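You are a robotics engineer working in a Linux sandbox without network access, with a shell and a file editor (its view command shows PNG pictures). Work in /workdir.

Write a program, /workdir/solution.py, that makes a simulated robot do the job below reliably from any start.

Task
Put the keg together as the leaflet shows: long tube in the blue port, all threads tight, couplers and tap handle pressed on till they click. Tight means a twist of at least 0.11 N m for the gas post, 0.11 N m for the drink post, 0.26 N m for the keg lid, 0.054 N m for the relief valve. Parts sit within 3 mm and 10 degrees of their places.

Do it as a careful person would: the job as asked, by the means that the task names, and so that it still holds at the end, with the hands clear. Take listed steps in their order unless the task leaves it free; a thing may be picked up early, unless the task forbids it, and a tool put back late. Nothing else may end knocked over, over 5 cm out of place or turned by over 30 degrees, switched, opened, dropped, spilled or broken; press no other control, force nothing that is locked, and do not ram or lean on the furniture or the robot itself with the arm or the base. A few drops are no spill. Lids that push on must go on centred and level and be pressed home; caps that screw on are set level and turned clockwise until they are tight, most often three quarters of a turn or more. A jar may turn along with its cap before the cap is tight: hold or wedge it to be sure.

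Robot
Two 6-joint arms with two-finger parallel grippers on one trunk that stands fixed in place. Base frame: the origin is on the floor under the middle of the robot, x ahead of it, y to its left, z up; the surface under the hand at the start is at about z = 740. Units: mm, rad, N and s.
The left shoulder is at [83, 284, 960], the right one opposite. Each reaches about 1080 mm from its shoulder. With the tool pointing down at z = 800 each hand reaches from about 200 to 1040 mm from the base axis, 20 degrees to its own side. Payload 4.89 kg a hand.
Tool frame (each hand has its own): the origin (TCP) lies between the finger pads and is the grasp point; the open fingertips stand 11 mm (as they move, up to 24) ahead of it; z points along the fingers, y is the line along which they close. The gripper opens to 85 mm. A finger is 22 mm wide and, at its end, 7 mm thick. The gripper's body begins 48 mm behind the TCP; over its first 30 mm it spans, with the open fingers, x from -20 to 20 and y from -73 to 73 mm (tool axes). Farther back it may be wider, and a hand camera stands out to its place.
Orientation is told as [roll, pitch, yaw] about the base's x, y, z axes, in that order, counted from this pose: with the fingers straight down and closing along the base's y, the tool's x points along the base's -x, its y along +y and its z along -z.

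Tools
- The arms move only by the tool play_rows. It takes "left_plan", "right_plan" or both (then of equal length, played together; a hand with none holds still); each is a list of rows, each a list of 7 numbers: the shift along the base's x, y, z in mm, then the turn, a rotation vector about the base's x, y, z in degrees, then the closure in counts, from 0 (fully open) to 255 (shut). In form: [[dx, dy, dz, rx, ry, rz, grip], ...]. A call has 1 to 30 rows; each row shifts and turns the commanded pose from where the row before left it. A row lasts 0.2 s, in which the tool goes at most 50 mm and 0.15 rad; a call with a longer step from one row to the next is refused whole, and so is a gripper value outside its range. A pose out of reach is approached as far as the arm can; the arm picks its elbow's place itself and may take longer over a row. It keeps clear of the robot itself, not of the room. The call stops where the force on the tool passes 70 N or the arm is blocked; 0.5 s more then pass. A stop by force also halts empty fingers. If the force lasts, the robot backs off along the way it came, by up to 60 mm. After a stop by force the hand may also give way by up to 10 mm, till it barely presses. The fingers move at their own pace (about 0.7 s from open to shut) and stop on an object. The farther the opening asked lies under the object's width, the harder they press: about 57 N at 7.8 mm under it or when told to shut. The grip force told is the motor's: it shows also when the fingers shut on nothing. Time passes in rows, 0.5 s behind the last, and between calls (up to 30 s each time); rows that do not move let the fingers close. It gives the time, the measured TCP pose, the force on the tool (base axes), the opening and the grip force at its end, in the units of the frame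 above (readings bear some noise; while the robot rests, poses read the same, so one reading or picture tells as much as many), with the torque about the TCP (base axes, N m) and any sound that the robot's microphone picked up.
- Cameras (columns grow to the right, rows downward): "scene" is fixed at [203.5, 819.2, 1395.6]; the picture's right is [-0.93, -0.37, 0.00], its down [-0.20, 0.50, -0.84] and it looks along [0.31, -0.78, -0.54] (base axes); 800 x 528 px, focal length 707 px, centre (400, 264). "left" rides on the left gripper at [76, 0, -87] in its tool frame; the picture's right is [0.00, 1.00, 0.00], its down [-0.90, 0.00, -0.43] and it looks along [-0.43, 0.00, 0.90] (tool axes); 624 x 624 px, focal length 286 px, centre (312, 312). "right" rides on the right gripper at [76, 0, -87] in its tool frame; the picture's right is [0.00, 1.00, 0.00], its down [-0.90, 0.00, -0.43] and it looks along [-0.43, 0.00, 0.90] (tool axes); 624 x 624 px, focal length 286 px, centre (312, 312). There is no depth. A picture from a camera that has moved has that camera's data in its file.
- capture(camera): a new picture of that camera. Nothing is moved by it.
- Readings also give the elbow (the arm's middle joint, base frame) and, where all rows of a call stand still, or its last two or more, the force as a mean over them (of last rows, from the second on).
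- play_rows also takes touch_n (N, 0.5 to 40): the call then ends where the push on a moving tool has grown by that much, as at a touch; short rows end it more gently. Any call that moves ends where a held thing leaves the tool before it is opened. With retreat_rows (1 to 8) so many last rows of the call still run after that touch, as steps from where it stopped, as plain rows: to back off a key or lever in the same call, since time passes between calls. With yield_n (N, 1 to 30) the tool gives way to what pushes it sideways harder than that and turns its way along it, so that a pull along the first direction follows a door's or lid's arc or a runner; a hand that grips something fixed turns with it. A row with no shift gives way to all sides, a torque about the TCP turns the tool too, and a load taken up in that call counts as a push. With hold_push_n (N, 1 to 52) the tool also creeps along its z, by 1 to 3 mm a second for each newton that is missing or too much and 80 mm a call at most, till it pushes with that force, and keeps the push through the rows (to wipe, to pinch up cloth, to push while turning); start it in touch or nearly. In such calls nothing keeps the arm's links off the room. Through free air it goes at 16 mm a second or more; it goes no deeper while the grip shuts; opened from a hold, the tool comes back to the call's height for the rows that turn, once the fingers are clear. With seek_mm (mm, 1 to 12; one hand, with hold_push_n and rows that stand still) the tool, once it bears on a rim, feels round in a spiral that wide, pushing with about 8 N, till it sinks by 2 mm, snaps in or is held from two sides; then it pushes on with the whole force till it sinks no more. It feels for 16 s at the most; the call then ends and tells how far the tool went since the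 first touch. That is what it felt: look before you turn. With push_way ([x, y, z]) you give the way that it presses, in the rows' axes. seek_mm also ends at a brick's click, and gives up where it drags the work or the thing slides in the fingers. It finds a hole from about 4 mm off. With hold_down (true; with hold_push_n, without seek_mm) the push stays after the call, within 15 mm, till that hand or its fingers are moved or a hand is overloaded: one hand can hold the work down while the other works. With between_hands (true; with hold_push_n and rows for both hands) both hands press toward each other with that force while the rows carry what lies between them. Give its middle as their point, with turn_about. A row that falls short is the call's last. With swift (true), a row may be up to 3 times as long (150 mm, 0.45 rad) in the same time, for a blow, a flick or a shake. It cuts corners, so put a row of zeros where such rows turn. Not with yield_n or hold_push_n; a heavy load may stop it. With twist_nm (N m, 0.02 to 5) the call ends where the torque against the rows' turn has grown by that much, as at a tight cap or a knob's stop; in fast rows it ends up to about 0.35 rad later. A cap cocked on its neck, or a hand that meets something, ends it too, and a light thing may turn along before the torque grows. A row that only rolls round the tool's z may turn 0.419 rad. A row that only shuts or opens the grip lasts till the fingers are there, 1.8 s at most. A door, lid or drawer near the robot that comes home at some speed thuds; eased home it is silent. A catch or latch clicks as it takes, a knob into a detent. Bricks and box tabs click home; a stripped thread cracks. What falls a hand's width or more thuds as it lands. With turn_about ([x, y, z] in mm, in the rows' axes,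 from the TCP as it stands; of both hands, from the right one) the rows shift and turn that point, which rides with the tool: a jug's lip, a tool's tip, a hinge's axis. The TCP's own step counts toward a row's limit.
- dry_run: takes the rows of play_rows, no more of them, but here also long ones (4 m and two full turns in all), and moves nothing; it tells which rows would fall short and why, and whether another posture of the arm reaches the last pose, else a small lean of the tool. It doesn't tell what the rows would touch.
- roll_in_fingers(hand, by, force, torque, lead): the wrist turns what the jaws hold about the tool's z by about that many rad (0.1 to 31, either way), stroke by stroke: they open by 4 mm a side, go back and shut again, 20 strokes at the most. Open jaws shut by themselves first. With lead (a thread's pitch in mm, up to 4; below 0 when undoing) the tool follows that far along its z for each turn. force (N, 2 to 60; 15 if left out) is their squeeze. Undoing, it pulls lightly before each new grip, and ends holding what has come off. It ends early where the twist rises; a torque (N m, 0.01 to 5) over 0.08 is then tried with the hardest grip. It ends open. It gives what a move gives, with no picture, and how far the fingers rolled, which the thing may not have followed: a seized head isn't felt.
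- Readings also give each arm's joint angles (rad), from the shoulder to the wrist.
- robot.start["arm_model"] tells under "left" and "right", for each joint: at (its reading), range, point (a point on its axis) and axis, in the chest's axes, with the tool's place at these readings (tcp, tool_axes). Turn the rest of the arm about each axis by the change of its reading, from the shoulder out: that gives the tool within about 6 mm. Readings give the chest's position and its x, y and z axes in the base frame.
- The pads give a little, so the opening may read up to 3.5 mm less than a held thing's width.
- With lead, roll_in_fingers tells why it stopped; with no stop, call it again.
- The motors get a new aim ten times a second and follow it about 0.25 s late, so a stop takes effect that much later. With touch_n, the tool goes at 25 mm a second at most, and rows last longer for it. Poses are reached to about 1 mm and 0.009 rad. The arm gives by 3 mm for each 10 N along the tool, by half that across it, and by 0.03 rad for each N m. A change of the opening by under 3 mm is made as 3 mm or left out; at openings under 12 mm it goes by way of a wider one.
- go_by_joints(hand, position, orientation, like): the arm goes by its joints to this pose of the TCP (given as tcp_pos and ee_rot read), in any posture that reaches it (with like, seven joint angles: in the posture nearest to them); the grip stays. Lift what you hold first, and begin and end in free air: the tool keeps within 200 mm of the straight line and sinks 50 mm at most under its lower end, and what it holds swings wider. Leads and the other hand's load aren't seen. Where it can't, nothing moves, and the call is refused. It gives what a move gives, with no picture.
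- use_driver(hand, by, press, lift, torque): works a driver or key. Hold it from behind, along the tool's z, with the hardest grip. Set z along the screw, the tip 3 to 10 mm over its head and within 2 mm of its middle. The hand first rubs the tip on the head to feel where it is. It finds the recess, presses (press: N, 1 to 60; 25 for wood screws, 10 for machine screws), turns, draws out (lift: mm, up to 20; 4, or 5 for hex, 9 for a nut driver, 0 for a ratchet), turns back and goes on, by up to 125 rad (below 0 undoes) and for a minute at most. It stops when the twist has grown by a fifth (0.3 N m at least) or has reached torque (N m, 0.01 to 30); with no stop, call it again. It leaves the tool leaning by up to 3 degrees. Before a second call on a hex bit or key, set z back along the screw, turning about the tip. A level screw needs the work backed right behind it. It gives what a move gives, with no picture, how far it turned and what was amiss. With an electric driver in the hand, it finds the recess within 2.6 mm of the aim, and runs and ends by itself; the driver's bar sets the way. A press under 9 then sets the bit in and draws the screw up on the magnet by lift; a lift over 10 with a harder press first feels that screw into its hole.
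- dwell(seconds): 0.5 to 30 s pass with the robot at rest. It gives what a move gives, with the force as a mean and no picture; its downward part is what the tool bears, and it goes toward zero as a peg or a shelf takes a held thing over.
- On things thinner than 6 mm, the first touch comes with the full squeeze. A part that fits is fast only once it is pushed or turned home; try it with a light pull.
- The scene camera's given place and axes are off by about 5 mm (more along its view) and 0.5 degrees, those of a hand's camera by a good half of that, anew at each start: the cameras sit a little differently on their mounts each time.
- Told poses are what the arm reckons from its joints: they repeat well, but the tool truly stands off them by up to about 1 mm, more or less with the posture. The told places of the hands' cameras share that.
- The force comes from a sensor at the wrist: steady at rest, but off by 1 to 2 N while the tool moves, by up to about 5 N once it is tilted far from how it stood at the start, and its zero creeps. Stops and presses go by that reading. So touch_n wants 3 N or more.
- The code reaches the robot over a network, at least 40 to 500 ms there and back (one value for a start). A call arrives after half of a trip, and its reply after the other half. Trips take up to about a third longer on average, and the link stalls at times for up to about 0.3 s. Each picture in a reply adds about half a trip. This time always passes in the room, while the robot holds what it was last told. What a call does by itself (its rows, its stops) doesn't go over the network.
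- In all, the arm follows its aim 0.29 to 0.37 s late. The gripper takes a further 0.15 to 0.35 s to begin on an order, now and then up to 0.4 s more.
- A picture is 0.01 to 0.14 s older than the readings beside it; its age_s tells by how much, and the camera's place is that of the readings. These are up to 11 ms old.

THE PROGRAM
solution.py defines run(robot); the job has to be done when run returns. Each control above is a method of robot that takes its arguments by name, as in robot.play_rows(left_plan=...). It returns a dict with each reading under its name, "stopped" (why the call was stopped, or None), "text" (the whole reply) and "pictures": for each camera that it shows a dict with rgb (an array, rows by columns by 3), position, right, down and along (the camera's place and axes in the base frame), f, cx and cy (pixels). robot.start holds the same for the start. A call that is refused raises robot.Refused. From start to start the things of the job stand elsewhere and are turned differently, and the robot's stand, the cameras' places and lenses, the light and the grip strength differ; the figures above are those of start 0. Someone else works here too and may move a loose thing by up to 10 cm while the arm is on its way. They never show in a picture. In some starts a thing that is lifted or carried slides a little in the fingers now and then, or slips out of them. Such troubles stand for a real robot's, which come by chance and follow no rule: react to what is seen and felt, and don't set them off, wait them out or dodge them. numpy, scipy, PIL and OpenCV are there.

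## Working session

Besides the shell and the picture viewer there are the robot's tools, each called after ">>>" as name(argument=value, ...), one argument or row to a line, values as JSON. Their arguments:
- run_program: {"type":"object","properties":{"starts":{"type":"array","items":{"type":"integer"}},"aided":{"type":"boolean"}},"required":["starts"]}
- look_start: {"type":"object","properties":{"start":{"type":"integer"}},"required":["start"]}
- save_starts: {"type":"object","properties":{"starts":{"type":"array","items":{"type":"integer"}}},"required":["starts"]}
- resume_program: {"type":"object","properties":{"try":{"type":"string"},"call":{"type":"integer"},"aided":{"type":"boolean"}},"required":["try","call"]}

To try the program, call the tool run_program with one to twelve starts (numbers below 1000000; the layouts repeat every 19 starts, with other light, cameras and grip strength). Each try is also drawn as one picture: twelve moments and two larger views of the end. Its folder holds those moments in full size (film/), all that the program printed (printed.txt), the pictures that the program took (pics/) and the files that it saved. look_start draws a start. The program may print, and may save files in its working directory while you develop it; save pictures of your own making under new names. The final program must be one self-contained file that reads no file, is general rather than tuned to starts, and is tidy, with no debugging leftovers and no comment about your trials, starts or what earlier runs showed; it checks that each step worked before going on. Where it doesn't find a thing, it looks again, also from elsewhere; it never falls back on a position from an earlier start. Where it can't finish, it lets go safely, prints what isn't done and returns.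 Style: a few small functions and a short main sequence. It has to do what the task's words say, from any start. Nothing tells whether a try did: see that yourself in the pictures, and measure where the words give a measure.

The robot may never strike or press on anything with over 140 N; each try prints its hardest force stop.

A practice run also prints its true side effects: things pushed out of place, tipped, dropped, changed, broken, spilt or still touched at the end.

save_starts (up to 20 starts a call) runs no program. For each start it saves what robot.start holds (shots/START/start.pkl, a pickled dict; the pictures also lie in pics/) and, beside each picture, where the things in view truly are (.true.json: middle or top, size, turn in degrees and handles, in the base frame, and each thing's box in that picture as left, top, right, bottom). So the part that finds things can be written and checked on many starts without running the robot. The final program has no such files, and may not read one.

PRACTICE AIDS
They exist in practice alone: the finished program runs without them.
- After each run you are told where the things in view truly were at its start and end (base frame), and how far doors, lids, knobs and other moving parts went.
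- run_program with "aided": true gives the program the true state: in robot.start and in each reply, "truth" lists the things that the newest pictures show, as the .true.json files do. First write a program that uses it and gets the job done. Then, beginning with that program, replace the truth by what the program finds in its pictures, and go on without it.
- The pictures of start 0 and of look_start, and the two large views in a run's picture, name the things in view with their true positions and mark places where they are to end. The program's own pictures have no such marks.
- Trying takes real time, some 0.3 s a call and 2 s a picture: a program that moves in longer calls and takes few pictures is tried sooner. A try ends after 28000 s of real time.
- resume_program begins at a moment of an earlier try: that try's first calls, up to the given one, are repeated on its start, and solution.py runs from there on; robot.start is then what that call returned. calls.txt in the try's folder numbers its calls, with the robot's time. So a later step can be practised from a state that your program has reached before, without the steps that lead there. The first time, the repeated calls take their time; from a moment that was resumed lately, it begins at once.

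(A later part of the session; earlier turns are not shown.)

```bash
cd /workdir; grep -n -B12 -m1 "hardest press" runs/028_start12/log.txt | grep -v dry_run | cut -c1-260; echo ...; sed -n '/#1461 t2733 found relief/,/#1710 t3253 trouble/p' runs/028_start12/log.txt | grep -v "hardest\|dry_run\|found" | cut -c1-150 | tail -42; echo == 15;  sed -n '/#227 t390 found long/,/#388 t629 trouble/p' runs/028_start15/log.txt | grep -v "dry_run\|found\|down" | cut -c1-170
```

```text
174-#821 t1475 found gasket [(0.111, 0)]
176-#822 t1475 choice gas post pinches right 77.0 46.406 [-0. 10.]
177-#830 t1517 rival 0.446 0.448
178-#830 t1517 pre gas post 0.45 [-0.6   0.11 -0.13]
179-#832 t1520 rival 0.515 0.516
180-#832 t1520 pre gas post 0.52 [-0.85  0.22 -0.13]
181-#834 t1523 rival 0.485 0.485
182-#834 t1523 pre gas post 0.49 [-1.    0.23 -0.23]
183-#836 t1525 rival 0.436 0.433
184-#836 t1525 pre gas post 0.44 [-0.66 -0.03 -0.34]
185-#837 t1528 grasp gas post right w 45.7 gf 53.2 lean 10
186:   #845 play_rows the right forearm leant on something, up to 80 N hardest press of base, trunk or arm so far: 80 N stops so far: 1 stopped in row 28 (right hand): the arm was blocked (forearm on something outside); the commanded pose is now the measured o
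...
#1462 t2733 choice lid grasps right 0.0 57 [-0.  0.]
#1471 t2775 pre lid 0.55 [-1.57 -0.69  0.22]
#1473 t2779 pre lid 0.53 [-1.6  -0.49  0.28]
#1475 t2781 pre lid 0.49 [-1.58 -0.7   0.28]
#1477 t2784 pre lid 0.53 [-1.45 -0.93  0.47]
#1478 t2786 grasp lid right w 56.2 gf 26.3 lean 0
#1485 t2795 held lid [ 0.23  0.4  -0.01  0.15  0.   -0.  ] 0.49 [-1.44 -0.83  0.36] tilt 0.1 T [477.0, 23.0, 920.0] z[165. 195.] tilt 0 yaw 13.0
#1485 t2795 keg [-0.24  0.07 -0.04] 0.46
#1487 t2800 down lid [ 0.02 -0.23  0.01]
#1492 t2807 keg [ 0.14 -0.11 -0.01] 0.46
#1492 t2807 inspect lid [ 0.2   0.14 -0.43  0.07  0.06 -0.  ] 0.53 T [ 0.9 -1.3] z[143. 173.] tilt 0 yaw 12.0
#1571 t3020 twist lid 70 [0.02 0.04 0.04 0.04 0.05 0.05 0.05 0.05 0.03 0.01 0.01 0.03]
#1582 t3036 keg [ 0.7   1.62 -0.21] 0.45
#1582 t3036 inspect lid [ 0.24  0.23  0.41  0.16 -0.15  0.  ] 0.51 T [ 0.5 -1. ] z[135. 165.] tilt 0 yaw 105.0
#1662 t3170 twist lid 70 [ 0.01  0.02  0.01  0.02  0.02  0.03  0.04  0.    0.01  0.01 -0.01 -0.01]
#1669 t3181 keg [ 0.61  1.35 -0.15] 0.45
#1669 t3181 inspect lid [ 0.26  0.35 -0.57  0.35 -0.12 -0.  ] 0.52 T [ 0.9 -1.6] z[134. 164.] tilt 0 yaw 19.0
#1690 t3217 twist lid 10 [0.03 0.04 0.05 0.05 0.08 0.08 0.12 0.22 0.31 0.53]
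#1698 t3228 keg [ 0.12  0.13 -0.03] 0.46
#1698 t3228 inspect lid [ 0.34  0.27 -0.76  0.12 -0.16  0.  ] 0.51 T [ 1.  -1.7] z[134. 164.] tilt 0 yaw 8.0
#1701 t3237 choice relief valve pinches right 35.0 19.353 [15.75 10.  ]
#1708 t3249 rival 0.32 0.32
#1708 t3249 pre relief valve 0.32 [ 2.29 -3.78 -0.01]
#1710 t3253 rival 0.245 0.244
#1710 t3253 pre relief valve 0.25 [ 3.07 -2.98 -0.01]
#1710 t3253 trouble the relief valve is not where it was seen
== 15
#228 t390 choice long tube grasps left 0.0 8 [-0.  0.]
#235 t431 rival 0.434 0.336
#235 t431 pre long tube 0.43 [ 2.52  1.19 16.08]
#239 t439 choice long tube grasps left 0.0 8 [-0.  0.]
#244 t447 rival 0.438 0.438
#244 t447 pre long tube 0.44 [ 2.    1.24 16.06]
#246 t451 rival 0.351 0.354
#246 t451 pre long tube 0.35 [ 1.89  0.35 15.99]
#248 t454 rival 0.336 0.336
#248 t454 pre long tube 0.34 [ 1.82 -0.45 15.94]
#250 t456 rival 0.366 0.367
#250 t456 pre long tube 0.37 [ 2.06 -1.07 15.89]
#251 t458 grasp long tube left w 7.3 gf 42.5 lean 0
#260 t474 held long tube [-3.51  1.24  0.78 -0.4   0.    0.  ] 0.38 [-1.59 15.96  8.89] tilt 44.5 T [480.0, 182.0, 1116.0] z[331. 421.] tilt 58 yaw 118.0
#269 t485 offer long tube [-0.2   0.4  -0.98 -1.38 -0.13 -0.12] 0.33 [-0.97 14.39  8.74]
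#272 t489 grasp long tube right w 14.3 gf 27.2 lean 43
#280 t503 held long tube [ 1.29  0.64  0.22  4.08  0.21 -0.  ] 0.30 [ 2.96 12.71 -3.35] tilt 4.3 T [565.0, -40.0, 963.0] z[154. 293.] tilt 11 yaw 107.0
#280 t503 keg [0.48 0.07 0.08] 0.59
#287 t513 side [-2.84  0.03  0.08  0.03] 0.43
#288 t513 held long tube [-2.07  0.1   2.26 -4.03 -0.28 -0.  ] 0.35 [-2.58 12.6  -0.71] tilt 0.2 T [565.0, -40.0, 963.0] z[154. 293.] tilt 11 yaw 107.0
#292 t516 side [-2.92 -0.02  0.01  0.01] 0.44
#293 t516 held long tube [ 0.01 -0.1   0.07 -0.05 -0.04 -0.  ] 0.33 [-2.27 12.6  -0.83] tilt 0.2 T [565.0, -41.0, 966.0] z[157. 296.] tilt 11 yaw 107.0
#338 t570 held long tube [ 0.92 -0.23  0.47  4.51 -0.37 -0.  ] 0.32 [-0.22 10.31 -0.52] tilt 4.4 T [562.0, -43.0, 966.0] z[156. 296.] tilt 10 yaw 107.0
#338 t570 keg [ 0.19 -0.06  0.01] 0.59
#343 t577 side [-3.35  0.15 -0.09 -0.05] 0.45
#344 t577 held long tube [-1.26  0.05  2.17 -1.79 -0.09 -0.  ] 0.39 [-3.67 11.28  1.82] tilt 2.6 T [562.0, -42.0, 966.0] z[156. 296.] tilt 10 yaw 107.0
#346 t579 side [-3.35 -0.1  -0.15 -0.04] 0.45
#347 t579 held long tube [ 0.1  -0.28 -0.43  0.22 -0.11 -0.  ] 0.38 [-2.34 10.17  2.06] tilt 0.3 T [565.0, -43.0, 969.0] z[159. 299.] tilt 9 yaw 107.0
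#388 t629 trouble the long tube does not go into its place
```

```bash
cd /workdir; ls; ls dev dev/src; wc -l dev/src/*; cat dev/build.sh
```

```text
__pycache__
dev
pics
runs
shots
solution.py
src
start0
view
dev:
base.py
base0.py
build.sh
ed.py
groups.pkl
groups.py
lay.py
mont.py
ortho.py
rh.py
src_020
src_025
t1.py
t1.txt
t10.py
t11.py
t12.py
t2.py
t2.txt
t3.py
t4.py
t5.py
t6.py
t7.py
t8.py
t9.py
tune.py
u1.py
u2.py
u3.py
u4.py
util.py
v1.py
v10.py
v2.py
v3.py
v4.py
v5.py
v6.py
v7.py
v8.py
v9.py
why.py
x1.py
x2.py
x3.py
x4.py
x5.py
x6.py
x_common.py
y1.py
y2.py
y3.py
y4.py
y5.py
y_common.py
z_drop.py
#!/bin/bash
# usage: build.sh letters [tail files...]
cd /workdir; L=$1; shift
cat $(ls src/[$L]_*.py) "$@" > solution.py; python3 -m py_compile solution.py && wc -l solution.pyls: cannot access 'dev/src': No such file or directory
wc: 'dev/src/*': No such file or directory
```

```bash
cd /workdir; cat dev/src/a_geom.py dev/src/b_fit.py dev/src/c_parts.py
```

```text
cat: dev/src/a_geom.py: No such file or directory
cat: dev/src/b_fit.py: No such file or directory
cat: dev/src/c_parts.py: No such file or directory
```

```bash
cd /workdir; wc -l src/*; cat src/a_geom.py src/b_fit.py src/c_parts.py
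```

```text
   77 src/a_geom.py
  171 src/b_fit.py
   94 src/c_parts.py
  174 src/d_arm.py
  166 src/e_find.py
  225 src/f_bench.py
  352 src/g_work.py
 1259 total
"""Assemble the tapped keg with two arms.  Lengths are in mm, forces in N, poses are 4 x 4 matrices."""
import copy
import functools
import itertools

import cv2
import numpy as np
from scipy import ndimage
from scipy.spatial.transform import Rotation

TABLE = 740.0
X, Y, Z = np.eye(3)
inv = np.linalg.inv
norm = np.linalg.norm


# ---------------------------------------------------------------- poses

def shift(x=0.0, y=0.0, z=0.0):
    pose = np.eye(4)
    pose[:3, 3] = x, y, z
    return pose


def twist(move):
    """The pose that a shift and a rotation vector (six numbers) lead to."""
    pose = shift(*move[:3])
    pose[:3, :3] = cv2.Rodrigues(np.array(move[3:], float))[0]
    return pose


def turn(axis, degrees):
    return twist([0, 0, 0, *(np.radians(degrees) * axis)])


def rotvec(pose):
    return Rotation.from_matrix(pose[:3, :3]).as_rotvec()


def step_between(start, end):
    """The shift and the rotation vector, in the base's axes, that lead from one pose to another."""
    return np.r_[end[:3, 3] - start[:3, 3], rotvec(end @ inv(start))]


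def stepped(pose, step):
    moved = twist([0, 0, 0, *step[3:]]) @ pose
    moved[:3, 3] = pose[:3, 3] + step[:3]
    return moved


def apply(pose, points):
    return np.asarray(points) @ pose[:3, :3].T + pose[:3, 3]


def about(point, rotation):
    return shift(*point) @ rotation @ shift(*-np.asarray(point))


def raised(pose, height):
    return shift(z=height) @ pose


def heading(vector):
    return np.degrees(np.arctan2(vector[1], vector[0]))


def stands(pose):
    return pose[2, 2] > 0.9


def grid(*axes):
    return np.stack(np.meshgrid(*axes, indexing="ij"), -1).reshape(-1, len(axes)).astype(float)


def tool_down(place, yaw=0.0):
    return shift(*place) @ turn(Z, yaw) @ turn(Y, 180)


# ---------------------------------------------------------------- shapes and how they are fitted to pictures

class Lathe:
    """A turned solid, given by its outline as (radius, height) corners, counter-clockwise."""
    CELL = 0.2

    def __init__(self, outline, pose=np.eye(4), lines=()):
        self.outline, self.pose, self.drawn = np.array(outline, float), pose, True
        self.circles = [c for c in [*outline, *lines] if c[0] > 0]
        self.flanks = [(a, b) for a, b in zip(outline, outline[1:]) if b[1] - a[1] >= 2]
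        self.low = self.outline[:, 1].min() - 1
        cells = np.round((self.outline - [0, self.low]) / self.CELL).astype(np.int32)
        solid = cv2.fillPoly(np.zeros(cells.max(0)[::-1] + 3, np.uint8), [cells], 1)
        self.core = cv2.erode(solid, np.ones((3, 3))).astype(bool)

    def contains(self, points):
        p = apply(inv(self.pose), points)
        row = np.clip((p[..., 2] - self.low) / self.CELL + 0.5, 0, self.core.shape[0] - 1)
        column = np.minimum(np.hypot(p[..., 0], p[..., 1]) / self.CELL + 0.5, self.core.shape[1] - 1)
        return self.core[row.astype(int), column.astype(int)]

    def edges(self, eye, gap):
        """Points and tangents of the rims, and of the flanks' outlines as seen from the eye."""
        eye = apply(inv(self.pose), eye)
        points, tangents = [], []
        for r, h in self.circles:
            a = np.linspace(0, 2 * np.pi, int(np.clip(2 * np.pi * r / gap, 12, 90)), endpoint=False)
            points.append(np.c_[r * np.cos(a), r * np.sin(a), h + 0 * a])
            tangents.append(np.c_[-np.sin(a), np.cos(a), 0 * a])
        for (r0, h0), (r1, h1) in self.flanks:
            cosine = (r0 + (r1 - r0) / (h1 - h0) * (eye[2] - h0)) / max(np.hypot(*eye[:2]), 1e-6)
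            count = int(np.clip((h1 - h0) / gap, 2, 40))
            for side in (-1, 1) if abs(cosine) < 1 else ():
                a = np.arctan2(eye[1], eye[0]) + side * np.arccos(cosine)
                foot, head = (np.array([r * np.cos(a), r * np.sin(a), h]) for r, h in ((r0, h0), (r1, h1)))
                points.append(foot + np.outer((np.arange(count) + 0.5) / count, head - foot))
                tangents.append(np.tile((head - foot) / norm(head - foot), (count, 1)))
        return apply(self.pose, np.vstack(points)), np.vstack(tangents) @ self.pose[:3, :3].T


class Nut(Lathe):
    """A six-sided ring with one of its flats towards x."""

    def __init__(self, bore, flat, height):
        super().__init__([(bore, 0), (flat, 0), (flat, height), (bore, height)])
        a = np.radians(np.arange(30, 400, 60))
        low, high = (np.c_[np.cos(a), np.sin(a), 0 * a] * flat / np.cos(a[0]) + [0, 0, z] for z in (0, height))
        self.lines = [*zip(low, low[1:]), *zip(high, high[1:]), *zip(low[1:], high[1:])]
        self.circles, self.flanks = [(bore, 0)], []

    def edges(self, eye, gap):
        points, tangents = ([a] for a in super().edges(eye, gap))
        for start, end in apply(self.pose, self.lines):
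            points.append(np.linspace(start, end, int(norm(end - start) / gap) + 3)[1:-1])
            tangents.append(np.tile((end - start) / norm(end - start), (len(points[-1]), 1)))
        return np.vstack(points), np.vstack(tangents)


def placed(shape, pose, drawn=True):
    """A shape (a list of solids) moved to a pose.  One that is not drawn has no edges and only hides others."""
    solids = [copy.copy(solid) for solid in shape]
    for solid in solids:
        solid.pose, solid.drawn = pose @ solid.pose, drawn
    return solids


def skin(shape, pose):
    """Points all over a shape's outside."""
    eyes = 900 * np.array([X, Y, X + Y, X - Y])
    return apply(pose, np.vstack([solid.edges(eye, 2)[0] for solid in shape for eye in apply(solid.pose, eyes)]))


NARROW, WIDE = (4, 3, 2, 1.5, 1.5), (10, 8, 6, 4, 3, 2, 1.5, 1.5)      # how many pixels far edges are sought, round by round
SIGHT = np.r_[0.6:8:0.8, 9:30:2, 32:110:5]


def visible_edges(shape, eye, gap):
    points, tangents = (np.vstack(a) for a in zip(*(solid.edges(eye, gap) for solid in shape if solid.drawn)))
    rays = (eye - points) / norm(eye - points, axis=1, keepdims=True)
    path = points[:, None] + SIGHT[:, None] * rays[:, None]
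    seen = ~np.any([solid.contains(path).any(1) for solid in shape], 0)
    return points[seen], tangents[seen]


class View:
    """One picture of a hand camera.  `camera` is the pose that the robot tells for it."""

    def __init__(self, picture):
        self.rgb = picture["rgb"]
        self.image = cv2.GaussianBlur(self.rgb.astype(np.float32), (0, 0), 0.7)
        self.focal, self.centre = picture["f"], np.array([picture["cx"], picture["cy"]]) - 0.5
        self.camera = shift(*picture["position"])
        axes = np.array([picture["right"], picture["down"], picture["along"]]).T
        self.camera[:3, :3] = Rotation.from_matrix(axes).as_matrix()
        self.usable = np.pad(np.ones(np.subtract(self.rgb.shape[:2], 6), np.uint8), 3)

    def pixels(self, points):
        """Where points given in the camera's frame fall in the picture."""
        return self.centre + self.focal * points[..., :2] / np.maximum(points[..., 2:], 1.0)

    def ignore(self, points):
        """Leave out the pixels that a body with these corners (in the base frame) covers."""
        outline = cv2.convexHull(np.int32(np.round(self.pixels(apply(inv(self.camera), points)))))
        cv2.fillConvexPoly(self.usable, outline, 0)


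def sample(image, pixels):
    flat = pixels.reshape(-1, pixels.shape[-2], 2).astype(np.float32)
    values = cv2.remap(image, flat, None, cv2.INTER_LINEAR)
    return values.reshape(pixels.shape[:-1] + image.shape[2:])


def match_edges(view, shape, pose, span):
    """Pair the edges of a shape (posed in the camera's frame) with the picture's edges within `span` pixels."""
    points, tangents = visible_edges(shape, inv(pose)[:3, 3], 2.5 * norm(pose[:3, 3]) / view.focal)
    at = view.pixels(apply(pose, points))
    along = view.pixels(apply(pose, points + 0.1 * tangents)) - at
    along /= norm(along, axis=1, keepdims=True) + 1e-9
    across = along[:, ::-1] * [1, -1]
    steps = np.arange(-span - 1, span + 1.01, 0.5)
    comb = at[:, None, None] + steps[:, None, None] * across[:, None, None] + [[-1], [0], [1]] * along[:, None, None]
    colours = sample(view.image, comb.reshape(len(at), -1, 2)).reshape(len(at), -1, 3, 3).mean(2)
    slope = norm(colours[:, 2:] - colours[:, :-2], axis=2)
    level = colours[:, 2:-2].mean(2) + 25
    before, here, after = slope[:, :-2], slope[:, 1:-1], slope[:, 2:]
    strength = np.where((here >= before) & (here > after), here / (here + 0.12 * level), 0)
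    offsets = steps[2:-2] + 0.25 * (before - after) / np.minimum(before - 2 * here + after, -1e-6)
    merit = strength * np.exp(-(steps[2:-2] / span) ** 2)
    best = np.arange(len(at)), merit.argmax(1)
    offset = np.clip(offsets[best], -span, span)
    keep = sample(view.usable, at[None])[0] > 0
    return points[keep], across[keep], (at + offset[:, None] * across)[keep], strength[best][keep], offset[keep]


def fit(shape, views, place, spread, spans=NARROW, start=None):
    """Find the numbers x for which place(x, view), the shape's pose in each camera's frame, suits the pictures.

    `spread` tells how far each number is expected to lie from zero.  Gives x and the share of edges that agree.
    """
    spread = np.array(spread, float)
    x = np.zeros(len(spread)) if start is None else np.array(start, float)
    for span in spans:
        matches = [match_edges(view, shape, place(x, view), span) for view in views]
        strength = np.concatenate([m[3] for m in matches])

        def misses(x):
            return np.concatenate([((view.pixels(apply(place(x, view), m[0])) - m[2]) * m[1]).sum(1)
                                   for view, m in zip(views, matches)])

        miss = misses(x)
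        slopes = np.array([(misses(x + step) - miss) / 1e-3 for step in np.diag(spread * 1e-3)]).T
        step = np.zeros(len(x))
        for _ in range(4):
            weight = strength ** 2 / (1 + ((miss + slopes @ step) / (0.3 * span)) ** 2)
            step = -np.linalg.solve(slopes.T * weight @ slopes + np.eye(len(x)), slopes.T @ (weight * miss) + x / spread)
        x = x + step * spread
    agree = strength * np.exp(-0.5 * ((miss + slopes @ step) / 0.7) ** 2)
    return x, agree.sum() / (len(agree) + 5)


def search(shape, views, place, spread, strides, spans=NARROW, start=None):
    """Like `fit`, but a fit that begins a stride away in one of the first numbers takes over if it is clearly better."""
    best = fit(shape, views, place, spread, spans, start)
    strides = [sign * size * way for size, way in zip(strides, np.eye(len(spread))) if size for sign in (-1, 1)]
    for _ in range(3 if strides else 0):
        rival = max((fit(shape, views, place, spread, start=best[0] + stride) for stride in strides), key=lambda r: r[1])
        if rival[1] < best[1] + 0.025:
            break
        best = rival
    return best

# ---------------------------------------------------------------- the keg and its parts (z runs up each part from its foot)

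def rod(start, end, radius):
    """A round bar between two points of a part's x-z plane."""
    (x0, z0), (x1, z1) = start, end
    length, lean = np.hypot(x1 - x0, z1 - z0), np.degrees(np.arctan2(x1 - x0, z1 - z0))
    return Lathe([(0, 0), (radius, 0), (radius, length), (0, length)], shift(x0, 0, z0) @ turn(Y, lean))


def tube(length):
    head = length - 8.7
    return [Lathe([(0, 0), (4, 0), (4, head), (7, head), (7, length), (5.3, length), (5.3, head + 2), (0, head + 2)])]


KEG_TOP, PORT_TOP, NECK_TOP, KEG_RADIUS = 125.0, 141.5, 147.0, 88.5
BLUE, RED = 62.1, -62.1                      # the ports' places along the keg's x
KEG = [Lathe([(0, 0), (87, 0), (87, 121), (83.5, KEG_TOP), (23.9, KEG_TOP), (23.9, NECK_TOP), (19.9, NECK_TOP - 1),
              (19.9, 0.5), (0, 0.5)])]
KEG += [Lathe([(5.4, 100), (7.9, 100), (7.9, PORT_TOP), (5.4, PORT_TOP)], shift(x), [(18, KEG_TOP)]) for x in (BLUE, RED)]
POPPET = [Lathe([(0, 0), (4.3, 0), (4.3, 23.8), (2.5, 23.8), (2.5, 27.5), (0, 27.5)], lines=[(4.3, 19)])]
POST = [Lathe([(0, 12.3), (11, 12.3), (11, 26.4), (8.4, 26.4), (8.4, 42), (5.2, 42), (5.2, 30), (0, 30)],
              lines=[(8.4, 35.7)]), Nut(8.3, 11.6, 12.3)]
GASKET = [Lathe([(16, 0), (19.6, 0), (19.6, 7.6), (24, 7.6), (24, 9.7), (16, 9.7)])]
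LID = [Lathe([(25, 0), (28.5, 0), (27.7, 21.4), (5, 21.4), (5, 29.5), (0, 29.5), (0, 17), (25, 17)])]
VALVE = [Lathe([(6.4, 0), (9.7, 0), (9.7, 18.7), (2.9, 20), (2.9, 24.5), (0, 24.5), (0, 11), (6.4, 11)],
               lines=[(9.7, 11.2)])]
COUPLER = [(0, 18), (8.6, 18), (8.6, 1.6), (15.4, 0), (15.4, 15.7), (13, 15.7), (13, 42), (11, 44)]
GAS_COUPLER = [Lathe(COUPLER + [(0, 44)]), rod((10, 32.4), (30, 32.4), 3.4)]
TAP_COUPLER = [Lathe(COUPLER + [(3.5, 44), (3.5, 55), (0, 55)]),
               rod((10, 29.4), (37, 29.4), 4.9), rod((40.5, 27.6), (45.8, 13.1), 4.9)]
HANDLE = [Lathe([(4.6, 0), (8.8, 0), (8.8, 11.8), (8, 19.8), (11, 49.6), (8, 52), (0, 52), (0, 12), (4.6, 12)])]


def lying(height, droop=0, roll=0):
    """The pose of a part on its side; `height` is that of the middle of its foot."""
    return shift(z=height) @ turn(Y, 90 + droop) @ turn(Z, roll)


class Kind:
    """What is known about a part beforehand.

    tint: its redness, blueness and brightness against the mat.  level: the height that shows it best when it stands.
    rests: how it is laid out; falls: how else it may come to rest.  top: how far down the fingertips reach when it is
    held from above, and its width there.  foot: how far up the fingers reach when it is held from the side, and its
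    width there.  wall: for a ring, the radius at which it is pinched.  sway: by how many degrees it may swing sideways
    in the fingers; such a part hangs far out of them.
    """

    def __init__(self, name, shape, tint, level, rests, falls, top, foot=None, wall=0, sway=0):
        self.name, self.shape, self.tint, self.level = name, shape, np.array(tint), level
        self.rests, self.falls, self.top, self.foot, self.wall, self.sway = rests, falls, top, foot, wall, sway
        self.length = shape[0].outline[:, 1].max()
        self.round, self.spouted = len(shape) == 1, len(shape) > 1 and not isinstance(shape[1], Nut)

    def mark(self, pose):
        """The point on the part's axis by which it is sought."""
        return apply(pose, [0, 0, self.level if stands(pose) else self.length / 2])


STEEL, UPRIGHT = (0.12, -0.12, 0.1), [np.eye(4)]
LONG_TUBE = Kind("long tube", tube(138.6), STEEL, 138.6, [shift(z=4)], [lying(4, -1.3)], (131, 14), (85, 8), sway=0.5)
SHORT_TUBE = Kind("short tube", tube(56.5), STEEL, 56.5, UPRIGHT, [lying(4, -3.6)], (49, 14), (38, 8), sway=0.5)
SPRUNG_POPPET = Kind("poppet", POPPET, (0.16, -0.24, 0.2), 23.8, UPRIGHT, [lying(4.3)], (13, 8.6), (10.5, 8.6))
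DRINK_POST = Kind("drink post", POST, (-0.2, 0.22, -0.1), 26.4, [lying(11.5, 3)], UPRIGHT, (15, 22), (12, 27))
GAS_POST = Kind("gas post", POST, (0.76, -0.21, -0.2), 26.4, [lying(11.5, 3)], UPRIGHT, (15, 22), (12, 27))
NECK_GASKET = Kind("gasket", GASKET, (0.52, -0.63, 0.05), 10, UPRIGHT, [], (5.5, 12), wall=17.8)
KEG_LID = Kind("lid", LID, (0.12, -0.11, 0.45), 22, UPRIGHT, [], (10, 57))
RELIEF_VALVE = Kind("relief valve", VALVE, (0.27, -0.87, 0), 19, [lying(10)], UPRIGHT, (10.5, 20), (8, 20))
GREY_COUPLER = Kind("gas coupler", GAS_COUPLER, (0.14, -0.14, 0.05), 38,
                    [lying(16.4, 4, -68), lying(16.4, 4, 68)], UPRIGHT, (20, 26), (15, 30))
BLACK_COUPLER = Kind("tap coupler", TAP_COUPLER, (0.14, -0.14, -0.6), 36,
                     [lying(16.4, 4, -72), lying(16.4, 4, 72)], UPRIGHT, (20, 26), (15, 30))
TAP_HANDLE = Kind("tap handle", HANDLE, (0.37, -0.35, -0.3), 50, [lying(8.6, -3)], UPRIGHT, (30, 22), (16, 17.5), sway=3)


class Step:
    """A part's place on the keg.  The heights are those of its foot: on meeting the keg, at rest on it, and home."""

    def __init__(self, kind, x, meets, rests, home=None, thread=None, spin=0):
        self.kind, self.x, self.meets, self.rests, self.home = kind, x, meets, rests, home or rests
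        self.thread, self.spin = thread, spin                # a thread's pitch, and the twist (N m) that is tight

    def pose(self, height):
        return shift(self.x, 0, height) @ turn(Z, self.spin)


STEPS = [Step(LONG_TUBE, BLUE, 142, 12.8), Step(SHORT_TUBE, RED, 142, 94.8),
         Step(SPRUNG_POPPET, BLUE, 152, 143), Step(SPRUNG_POPPET, RED, 152, 143),
         Step(DRINK_POST, BLUE, 170, 133, 129, thread=(1.5, 0.11)), Step(GAS_POST, RED, 170, 133, 129, thread=(1.5, 0.11)),
         Step(NECK_GASKET, 0, 147, 140), Step(KEG_LID, 0, 150, 143, 134, thread=(3, 0.26)),
         Step(RELIEF_VALVE, 0, 164, 160, 155.5, thread=(1.5, 0.054)),
         Step(GREY_COUPLER, RED, 171, 157.7, 155.7, spin=90), Step(BLACK_COUPLER, BLUE, 171, 157.7, 155.7, spin=-90),
         Step(TAP_HANDLE, BLUE, 211, 201.7, 200)]
```

```bash
cd /workdir; cat src/d_arm.py src/e_find.py
```

```text
# ---------------------------------------------------------------- one arm

CRUISE = 1055.0                                              # the fingers cross the table at this height
GAPE, SQUEEZE = 12.0, 5.5                                    # how much wider than a part they open, and narrower they shut
PLAY = np.array([0.5, 0.5, 0.5, 0.0045, 0.0045, 0.0045])     # how closely they follow their aim


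class Trouble(Exception):
    """Something did not go as planned."""


def reach_of_tips(opening):
    """How far the fingertips stand ahead of the TCP."""
    return 10.6 + 55 * (np.cos(np.arcsin(opening / 114.3 - 0.091)) - 0.757)


class Arm:
    JOINTS = [0, 1, 3, 4, 5, 6]

    def __init__(self, robot, name):
        self.robot, self.name = robot, name
        self.side = 1 if name == "left" else -1
        model, chest = robot.start["arm_model"][name], robot.start["chest position"]
        self.rest, self.limits, self.pivots, self.axes = (
            np.array(model[key], float)[self.JOINTS] for key in ("at", "range", "point", "axis"))
        self.pivots += chest
        self.axes /= norm(self.axes, axis=1, keepdims=True)
        self.tool = shift(*np.add(model["tcp"], chest))
        self.tool[:3, :3] = Rotation.from_matrix(np.transpose(model["tool_axes"])).as_matrix()
        self.mount = np.eye(4)           # how the camera sits off its told place
        self.aim, self.counts = None, 0
        self.sounds = []
        self.read(robot.start)

    def read(self, reply):
        """Take in a reply.  The aim is the pose last commanded, which the tool follows only to within a small step."""
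        self.reply = reply
        self.pose = shift(*reply[self.name + "_tcp_pos"])
        self.pose[:3, :3] = Rotation.from_euler("xyz", reply[self.name + "_ee_rot"]).as_matrix() * [-1, 1, -1]
        self.force = np.array(reply[self.name + "_wrist_force"], float)
        self.torque = reply[self.name + "_moment"][2]
        self.width, self.squeeze = reply[self.name + "_gripper_width"], reply[self.name + "_grasp_force"]
        self.sounds.append(str(reply.get("heard")))
        self.joints = np.array(reply[self.name + "_joint angles"], float)[self.JOINTS]
        lag = np.zeros(6) if self.aim is None or reply.get("stopped") else step_between(self.pose, self.aim)
        self.aim = stepped(self.pose, np.clip(lag, -PLAY, PLAY))
        return reply

    def forward(self, joints):
        """The tool's pose, and each joint's pivot and axis, at these angles."""
        pose, pivots, axes = np.eye(4), [], []
        for pivot, axis, angle in zip(self.pivots, self.axes, joints - self.rest):
            pivots.append(apply(pose, pivot))
            axes.append(pose[:3, :3] @ axis)
            pose = pose @ shift(*pivot) @ twist([0, 0, 0, *(angle * axis)]) @ shift(*-pivot)
        return pose @ self.tool, np.array(pivots), np.array(axes)

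    def solve(self, target):
        """Joint angles for a pose in the arm's usual posture, or None."""
        joints = self.rest.copy()
        for _ in range(40):
            pose, pivots, axes = self.forward(joints)
            miss = step_between(pose, target) / [300, 300, 300, 1, 1, 1]
            if norm(miss) < 1e-3:
                joints[5] = (joints[5] + np.pi) % (2 * np.pi) - np.pi
                inside = np.all((joints > self.limits[:, 0] + 0.05) & (joints < self.limits[:, 1] - 0.05))
                return joints if inside else None
            slopes = np.c_[np.cross(axes, pose[:3, 3] - pivots) / 300, axes].T
            change = slopes.T @ np.linalg.solve(slopes @ slopes.T + 1e-3 * np.eye(6), miss)
            joints += change * min(1, 0.6 / np.abs(change).max())
        return None

    def rows_to(self, target, pace, count=1):
        """Rows that take the TCP along a straight line while the wrist turns the way its joints allow."""
        whole = step_between(self.aim, target)
        count = int(np.ceil(max(count, norm(whole[:3]) / pace, norm(whole[3:]) / 0.13)))
        turns = [whole[3:] / count] * count
        if norm(whole[3:]) > 0.3:
            goal = self.solve(target)
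            if goal is None:
                raise Trouble(f"the {self.name} arm cannot reach its goal")
            count = max(count, int(np.ceil(np.abs(goal - self.joints)[3:].sum() / 0.13)))
            between = [self.forward(joints)[0] for joints in np.linspace(self.joints, goal, count + 1)[1:-1]]
            turns = [step_between(a, b)[3:] for a, b in zip([self.aim, *between], [*between, target])]
            if max(map(norm, turns)) > 0.145:
                return self.rows_to(target, pace, count + 3)
        return [[*whole[:3] / count, *np.degrees(angles), self.counts] for angles in turns]

    def can_travel(self, target):
        """Whether the way across and down to a pose is in reach and clear of the robot itself."""
        above = raised(target, max(0, CRUISE - target[2, 3]))
        goal = self.solve(above)
        if goal is None:
            return False
        midway = self.forward((self.joints + goal) / 2)[0]
        midway[:3, 3] = (self.aim + above)[:3, 3] / 2
        steps = [step_between(a, b) for a, b in itertools.pairwise([self.aim, midway, above, target])]
        rows = [[*step[:3].tolist(), *np.degrees(step[3:]).tolist(), self.counts] for step in steps]
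        return "fall short" not in self.robot.dry_run(**{self.name + "_plan": rows})["text"]

    def play(self, rows, **options):
        """Play rows; tells why they were stopped, if they were."""
        for first in range(0, len(rows), 30):
            plan = [[float(value) for value in row] for row in rows[first:first + 30]]
            for row in plan:
                self.aim = stepped(self.aim, [*row[:3], *np.radians(row[3:6])])
            if self.read(self.robot.play_rows(**{self.name + "_plan": plan}, **options))["stopped"]:
                return self.reply["stopped"]
        return None

    def move(self, target, pace=40):
        """Go to a pose through free air."""
        for _ in range(3):
            if np.all(np.abs(step_between(self.pose, target)) < 1.2 * PLAY):
                return
            stop = self.play(self.rows_to(target, pace))
            if stop:
                raise Trouble(f"the {self.name} arm was stopped: {stop}")
        if norm(self.pose[:3, 3] - target[:3, 3]) > 3:
            raise Trouble(f"the {self.name} arm fell short of its goal")

    def feel(self, target, newtons, pace=5):
        """Go towards a pose until something is touched; tells whether it was."""
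        return self.play(self.rows_to(target, pace), touch_n=newtons) is not None

    def jaws(self, opening):
        self.counts = int(np.clip(round(255 * (1 - opening / 85)), 0, 255))
        self.play([[0, 0, 0, 0, 0, 0, self.counts]])

    def grips(self):
        return self.squeeze > 2 and self.width > 3

    def look(self):
        view = View(self.robot.capture(camera=self.name)["pictures"][self.name])
        view.camera = view.camera @ self.mount
        for box in gripper_boxes(self.width)[:-2]:
            view.ignore(apply(self.pose, grid(*box)))
        return view

    def lower(self, target, what, pace=5):
        """Go to a pose close to things, touching nothing."""
        if self.feel(target, 6, pace) and norm(self.pose[:3, 3] - target[:3, 3]) > 2.5:
            raise Trouble(f"the fingers met something at the {what}")

    def travel(self, target, height=CRUISE):
        """Go up to a height, across and down to a pose."""
        height = max(height, target[2, 3], self.pose[2, 3])
        self.move(raised(self.aim, height - self.aim[2, 3]))
        self.move(raised(target, height - target[2, 3]))
        self.move(target)

    def park(self):
        self.travel(tool_down([420, 560 * self.side, CRUISE]))

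    def withdraw(self):
        """Loosen the grip, draw the fingers back and park."""
        if self.grips():
            self.jaws(self.width + GAPE)
        if self.pose[2, 2] > -0.85:
            self.move(self.pose @ shift(z=-70))
        self.park()


def gripper_boxes(opening):
    """The gripper and its camera as boxes in the tool's frame: ranges along x, y and z."""
    tip, pad = reach_of_tips(opening), opening / 2
    boxes = []
    for side in (-1, 1):
        boxes += [((-11.5, 11.5), (side * (pad - 0.5), side * (pad + 8)), (tip - 38, tip)),
                  ((-14, 14), (side * pad, side * (pad + 28)), (tip - 58, tip - 36)),
                  ((-20, 20), (side * min(pad, 8), side * (pad / 3 + 59)), (-90, -48)),
                  ((-20, 20), (side * (pad - 2), side * (pad + 14)), (-55, tip - 44))]
    return boxes + [((-38, 38), (-45, 45), (-150, -76)), ((-45, 45), (-45, 45), (-250, -150)),
                    ((40, 100), (-30, 30), (-130, -78))]
# ---------------------------------------------------------------- finding things in the pictures

CORNER, SIZE = np.array([140.0, -620.0]), (760, 1060)     # the plan of the table, one pixel to the millimetre
SEEN, KEG_SEEN = 0.28, 0.33                               # a thing is there if this share of its edges agrees


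def plan(view, image, level):
    """An image of a view, laid out on the level plane at this height: rows run along x, columns along y."""
    lens = np.array([[view.focal, 0, view.centre[0]], [0, view.focal, view.centre[1]], [0, 0, 1]])
    warp = lens @ (inv(view.camera) @ shift(*CORNER, level))[:3, [1, 0, 3]]
    return cv2.warpPerspective(image, warp, SIZE[::-1], flags=cv2.INTER_LINEAR | cv2.WARP_INVERSE_MAP)


def cells(points):
    """The rows and columns of the plan that lie under points."""
    return tuple(np.clip(np.round(np.asarray(points)[..., :2] - CORNER).astype(int), 0, np.subtract(SIZE, 1)).T)


def near(points, distance):
    """The part of the plan within a distance of what some points enclose."""
    outline = cv2.convexHull(np.int32(np.c_[cells(points)[::-1]]))
    free = cv2.fillConvexPoly(np.ones(SIZE, np.uint8), outline, 0)
    return cv2.distanceTransform(free, cv2.DIST_L2, cv2.DIST_MASK_PRECISE) <= distance


def study(view):
    """Give a view its tints (redness, blueness and brightness against the mat, which is the bluest large thing in
    sight) and a weight for each pixel that favours the ones which look straight down."""
    colour = np.log(view.image + 8) @ np.float32([[1, 0, 1 / 3], [-1, -1, 1 / 3], [0, 1, 1 / 3]])
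    spots = view.pixels(apply(inv(view.camera), grid(np.arange(220, 800, 8), np.arange(-500, 300, 8), [TABLE])))[None]
    seen = sample(colour, spots)[sample(view.usable, spots) > 0]
    blue = seen @ [-1, 1, 0]
    view.tints = colour - np.median(seen[blue >= np.percentile(blue, 70)], 0)
    rows, columns = np.indices(view.usable.shape)
    rays = np.dstack([columns - view.centre[0], rows - view.centre[1], 0 * rows + view.focal]) @ view.camera[:3, :3].T
    view.steep = np.float32(np.exp(-5 * (rays[..., 0] ** 2 + rays[..., 1] ** 2) / np.minimum(rays[..., 2], -1) ** 2))
    return view


def likeness(tint, wanted):
    """From 1 where a tint is as wanted to 0 where it is far from that."""
    red, blue = wanted[:2] / (wanted[:2] @ wanted[:2])
    scales = np.array([[red, blue, 0], [blue, -red, 0], [0, 0, 1]]) / [0.45, 0.3, 0.4]
    misses = (tint - np.float32(wanted)) @ np.float32(scales)
    return np.exp(-0.5 * np.einsum("...i,...i", misses, misses))


def mosaic(views, level):
    """What the views agree on at one height: the edges' directions (as doubled angles), and the tints."""
    total, weights = np.zeros(SIZE + (5,), np.float32), np.full(SIZE + (1,), 0.02, np.float32)
    for view in views:
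        image, weight = plan(view, np.log(view.image + 25), level), plan(view, view.steep * view.usable, level)[..., None]
        gx, gy = (cv2.Sobel(image, cv2.CV_32F, dx, 1 - dx, scale=1 / 8) for dx in (0, 1))
        xx, xy, yy = (np.einsum("ijk,ijk->ij", a, b) for a, b in ((gx, gx), (gx, gy), (gy, gy)))
        edges = np.dstack([xx - yy, 2 * xy]) / (xx + yy + 0.03 ** 2)[..., None]
        total += weight * np.dstack([edges, plan(view, view.tints, level)])
        weights += weight
    return np.split(total / weights, [2], axis=2)


def stencil(shape, pose, level):
    """Three kernels for a shape seen from above: its edges near one height as `mosaic` gives them, and its body."""
    points, tangents = visible_edges(shape, apply(inv(pose), [0, 0, 600]), 0.7)
    points, tangents = apply(pose, points), tangents @ pose[:3, :3].T
    weight = np.exp(-((points[:, 2] - level) / 8) ** 2) * norm(tangents[:, :2], axis=1)
    angle = 2 * np.arctan2(tangents[:, 0], -tangents[:, 1])
    half = int(np.abs(points[:, :2]).max()) + 11
    across = np.arange(-half, half + 1)
    edges = np.zeros((len(across), len(across), 2), np.float32)
    np.add.at(edges, tuple(np.round(points[:, :2] + half).astype(int).T),
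              weight[:, None] * np.c_[np.cos(angle), np.sin(angle)] / weight.sum())
    room = apply(inv(pose), grid(across, across, level + np.arange(-6, 16, 1.5)))
    body = np.any([solid.contains(room) for solid in shape], 0).reshape(len(across), len(across), -1).any(2)
    gap = ndimage.distance_transform_edt(~body)
    around = (gap > 4) & (gap < 10)
    return cv2.split(np.dstack([cv2.GaussianBlur(edges, (0, 0), 0.8), body / body.sum() - around / around.sum()]))


def laid(kind, rest, place, yaw):
    """The pose of a part that rests on the table in some way, with its mark over a place."""
    return shift(*place[:2], TABLE) @ turn(Z, yaw) @ shift(*-kind.mark(rest)[:2]) @ rest


def guesses(kind, views, rests, odds):
    """The poses that suit a part's outline and tint, weighted by the odds on the plan, the likeliest first.

    The round outline of a standing part is more easily matched by chance, and counts half.
    """
    found = []
    for rest in rests:
        level = kind.mark(rest)[2]
        edges, tint = mosaic(views, TABLE + level)
        layers = [*cv2.split(edges), likeness(tint, kind.tint)]
        best = best_yaw = np.zeros(SIZE)
        for yaw in [0] if kind.round and stands(rest) else range(0, 360, min(12, int(600 / kind.length))):
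            kernels = stencil(kind.shape, raised(laid(kind, rest, (0, 0), yaw), -TABLE), level)
            cosine, sine, contrast = (cv2.filter2D(layer, -1, kernel) for layer, kernel in zip(layers, kernels))
            score = odds * (cosine + sine) * np.sqrt(np.maximum(contrast, 0) + 0.04) * (0.5 if stands(rest) else 1)
            best, best_yaw = np.maximum(best, score), np.where(score > best, yaw, best_yaw)
        for at in map(tuple, np.argwhere((best == ndimage.maximum_filter(best, 25)) & (best > 0.015))):
            found.append((best[at], laid(kind, rest, CORNER + at, best_yaw[at])))
    return sorted(found, key=lambda guess: -guess[0])


def refine(shape, pose, views, spread, strides=()):
    """Fit a pose to the views.  `spread`: how far it may be off along, and in rad about, the base's axes."""
    x, agreement = search(shape, views, lambda x, view: inv(view.camera) @ stepped(pose, x), spread, strides)
    return stepped(pose, x), agreement


def refine_on_table(kind, pose, views, strides=()):
    spin = 0.003 if kind.round and stands(pose) else 0.15
    return refine(kind.shape, pose, views, [2, 2, 0.3, 0.003, 0.003, spin], strides)


def locate(kind, views, rests, odds):
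    """The poses at which a part may be, each with its merit."""
    found = []
    for score, pose in guesses(kind, views, rests, odds)[:8]:
        mark = kind.mark(pose)[None, None]
        seeing = sorted(views, key=lambda view: -sample(view.steep * view.usable, view.pixels(apply(inv(view.camera), mark))).sum())
        pose, agreement = refine_on_table(kind, pose, seeing[:4])
        found.append((score * agreement, pose))
    return found


def find_keg(views):
    """The keg's rough pose: its place from the rims on its top, its turn from the blue and the red disc."""
    edges, tint = mosaic(views, TABLE + KEG_TOP)
    x, y = np.indices((181, 181)) - 90
    angle, radius = np.arctan2(y, x), np.hypot(x, y)
    rims = np.exp(-((radius - 85) / 3) ** 2) + np.exp(-((radius - 22) / 3) ** 2)
    score = sum(cv2.filter2D(edges[..., i], -1, rims * wave(2 * angle)) for i, wave in enumerate((np.cos, np.sin)))
    centre = CORNER + np.unravel_index(np.argmax(score), SIZE)
    blue, spots = tint @ [-1, 1, 0], grid(*[range(-28, 29)] * 2, [0])
    disc, around = norm(spots, axis=1) < 18, norm(spots, axis=1) > 20

    def suits(pose):
        ports = [blue[cells(apply(pose, spots + [x, 0, 0]))] for x in (BLUE, RED)]
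        return np.diff([port[around].mean() - port[disc].mean() for port in ports])[0]

    return max((shift(*centre, TABLE) @ turn(Z, yaw) for yaw in range(0, 360, 2)), key=suits)


def bare_mat(view):
    red, blue, bright = cv2.split(cv2.blur(view.tints, (3, 3)))
    mask = (abs(red - blue) < 0.15) & (abs(red + blue) < 0.09) & (bright > -1.3) & (view.image.max(2) < 240)
    labels, _ = ndimage.label(ndimage.binary_opening(mask & (view.usable > 0), iterations=2))
    return np.uint8((labels > 0) & (np.bincount(labels.ravel())[labels] > 1500))


def carve(views, keg):
    """The mat's extent on the plan, and how high things may stand on each spot.

    Wherever a view shows bare mat, the air on the way to it is free.  Near and to the left of the mat all is low.
    """
    mats = [bare_mat(view) for view in views]
    heights = np.full(SIZE, 280, np.float32)
    for level in [*range(272, 60, -8), *range(60, -1, -4)]:
        heights[np.any([plan(view, mat, TABLE + level) for view, mat in zip(views, mats)], 0)] = level
    row, column = cells(keg[:3, 3])
    front = max(np.flatnonzero((heights[:row] == 0).mean(1) < 0.15), default=0)
    left = column + min(np.flatnonzero((heights[:, column:] == 0).mean(0) < 0.05), default=SIZE[1])
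    mat = np.zeros(SIZE, bool)
    mat[front + 12:, :left - 12] = True
    return mat, TABLE + np.where(mat, heights, np.clip(2 * ndimage.distance_transform_edt(~mat) - 60, 0, 60))
```

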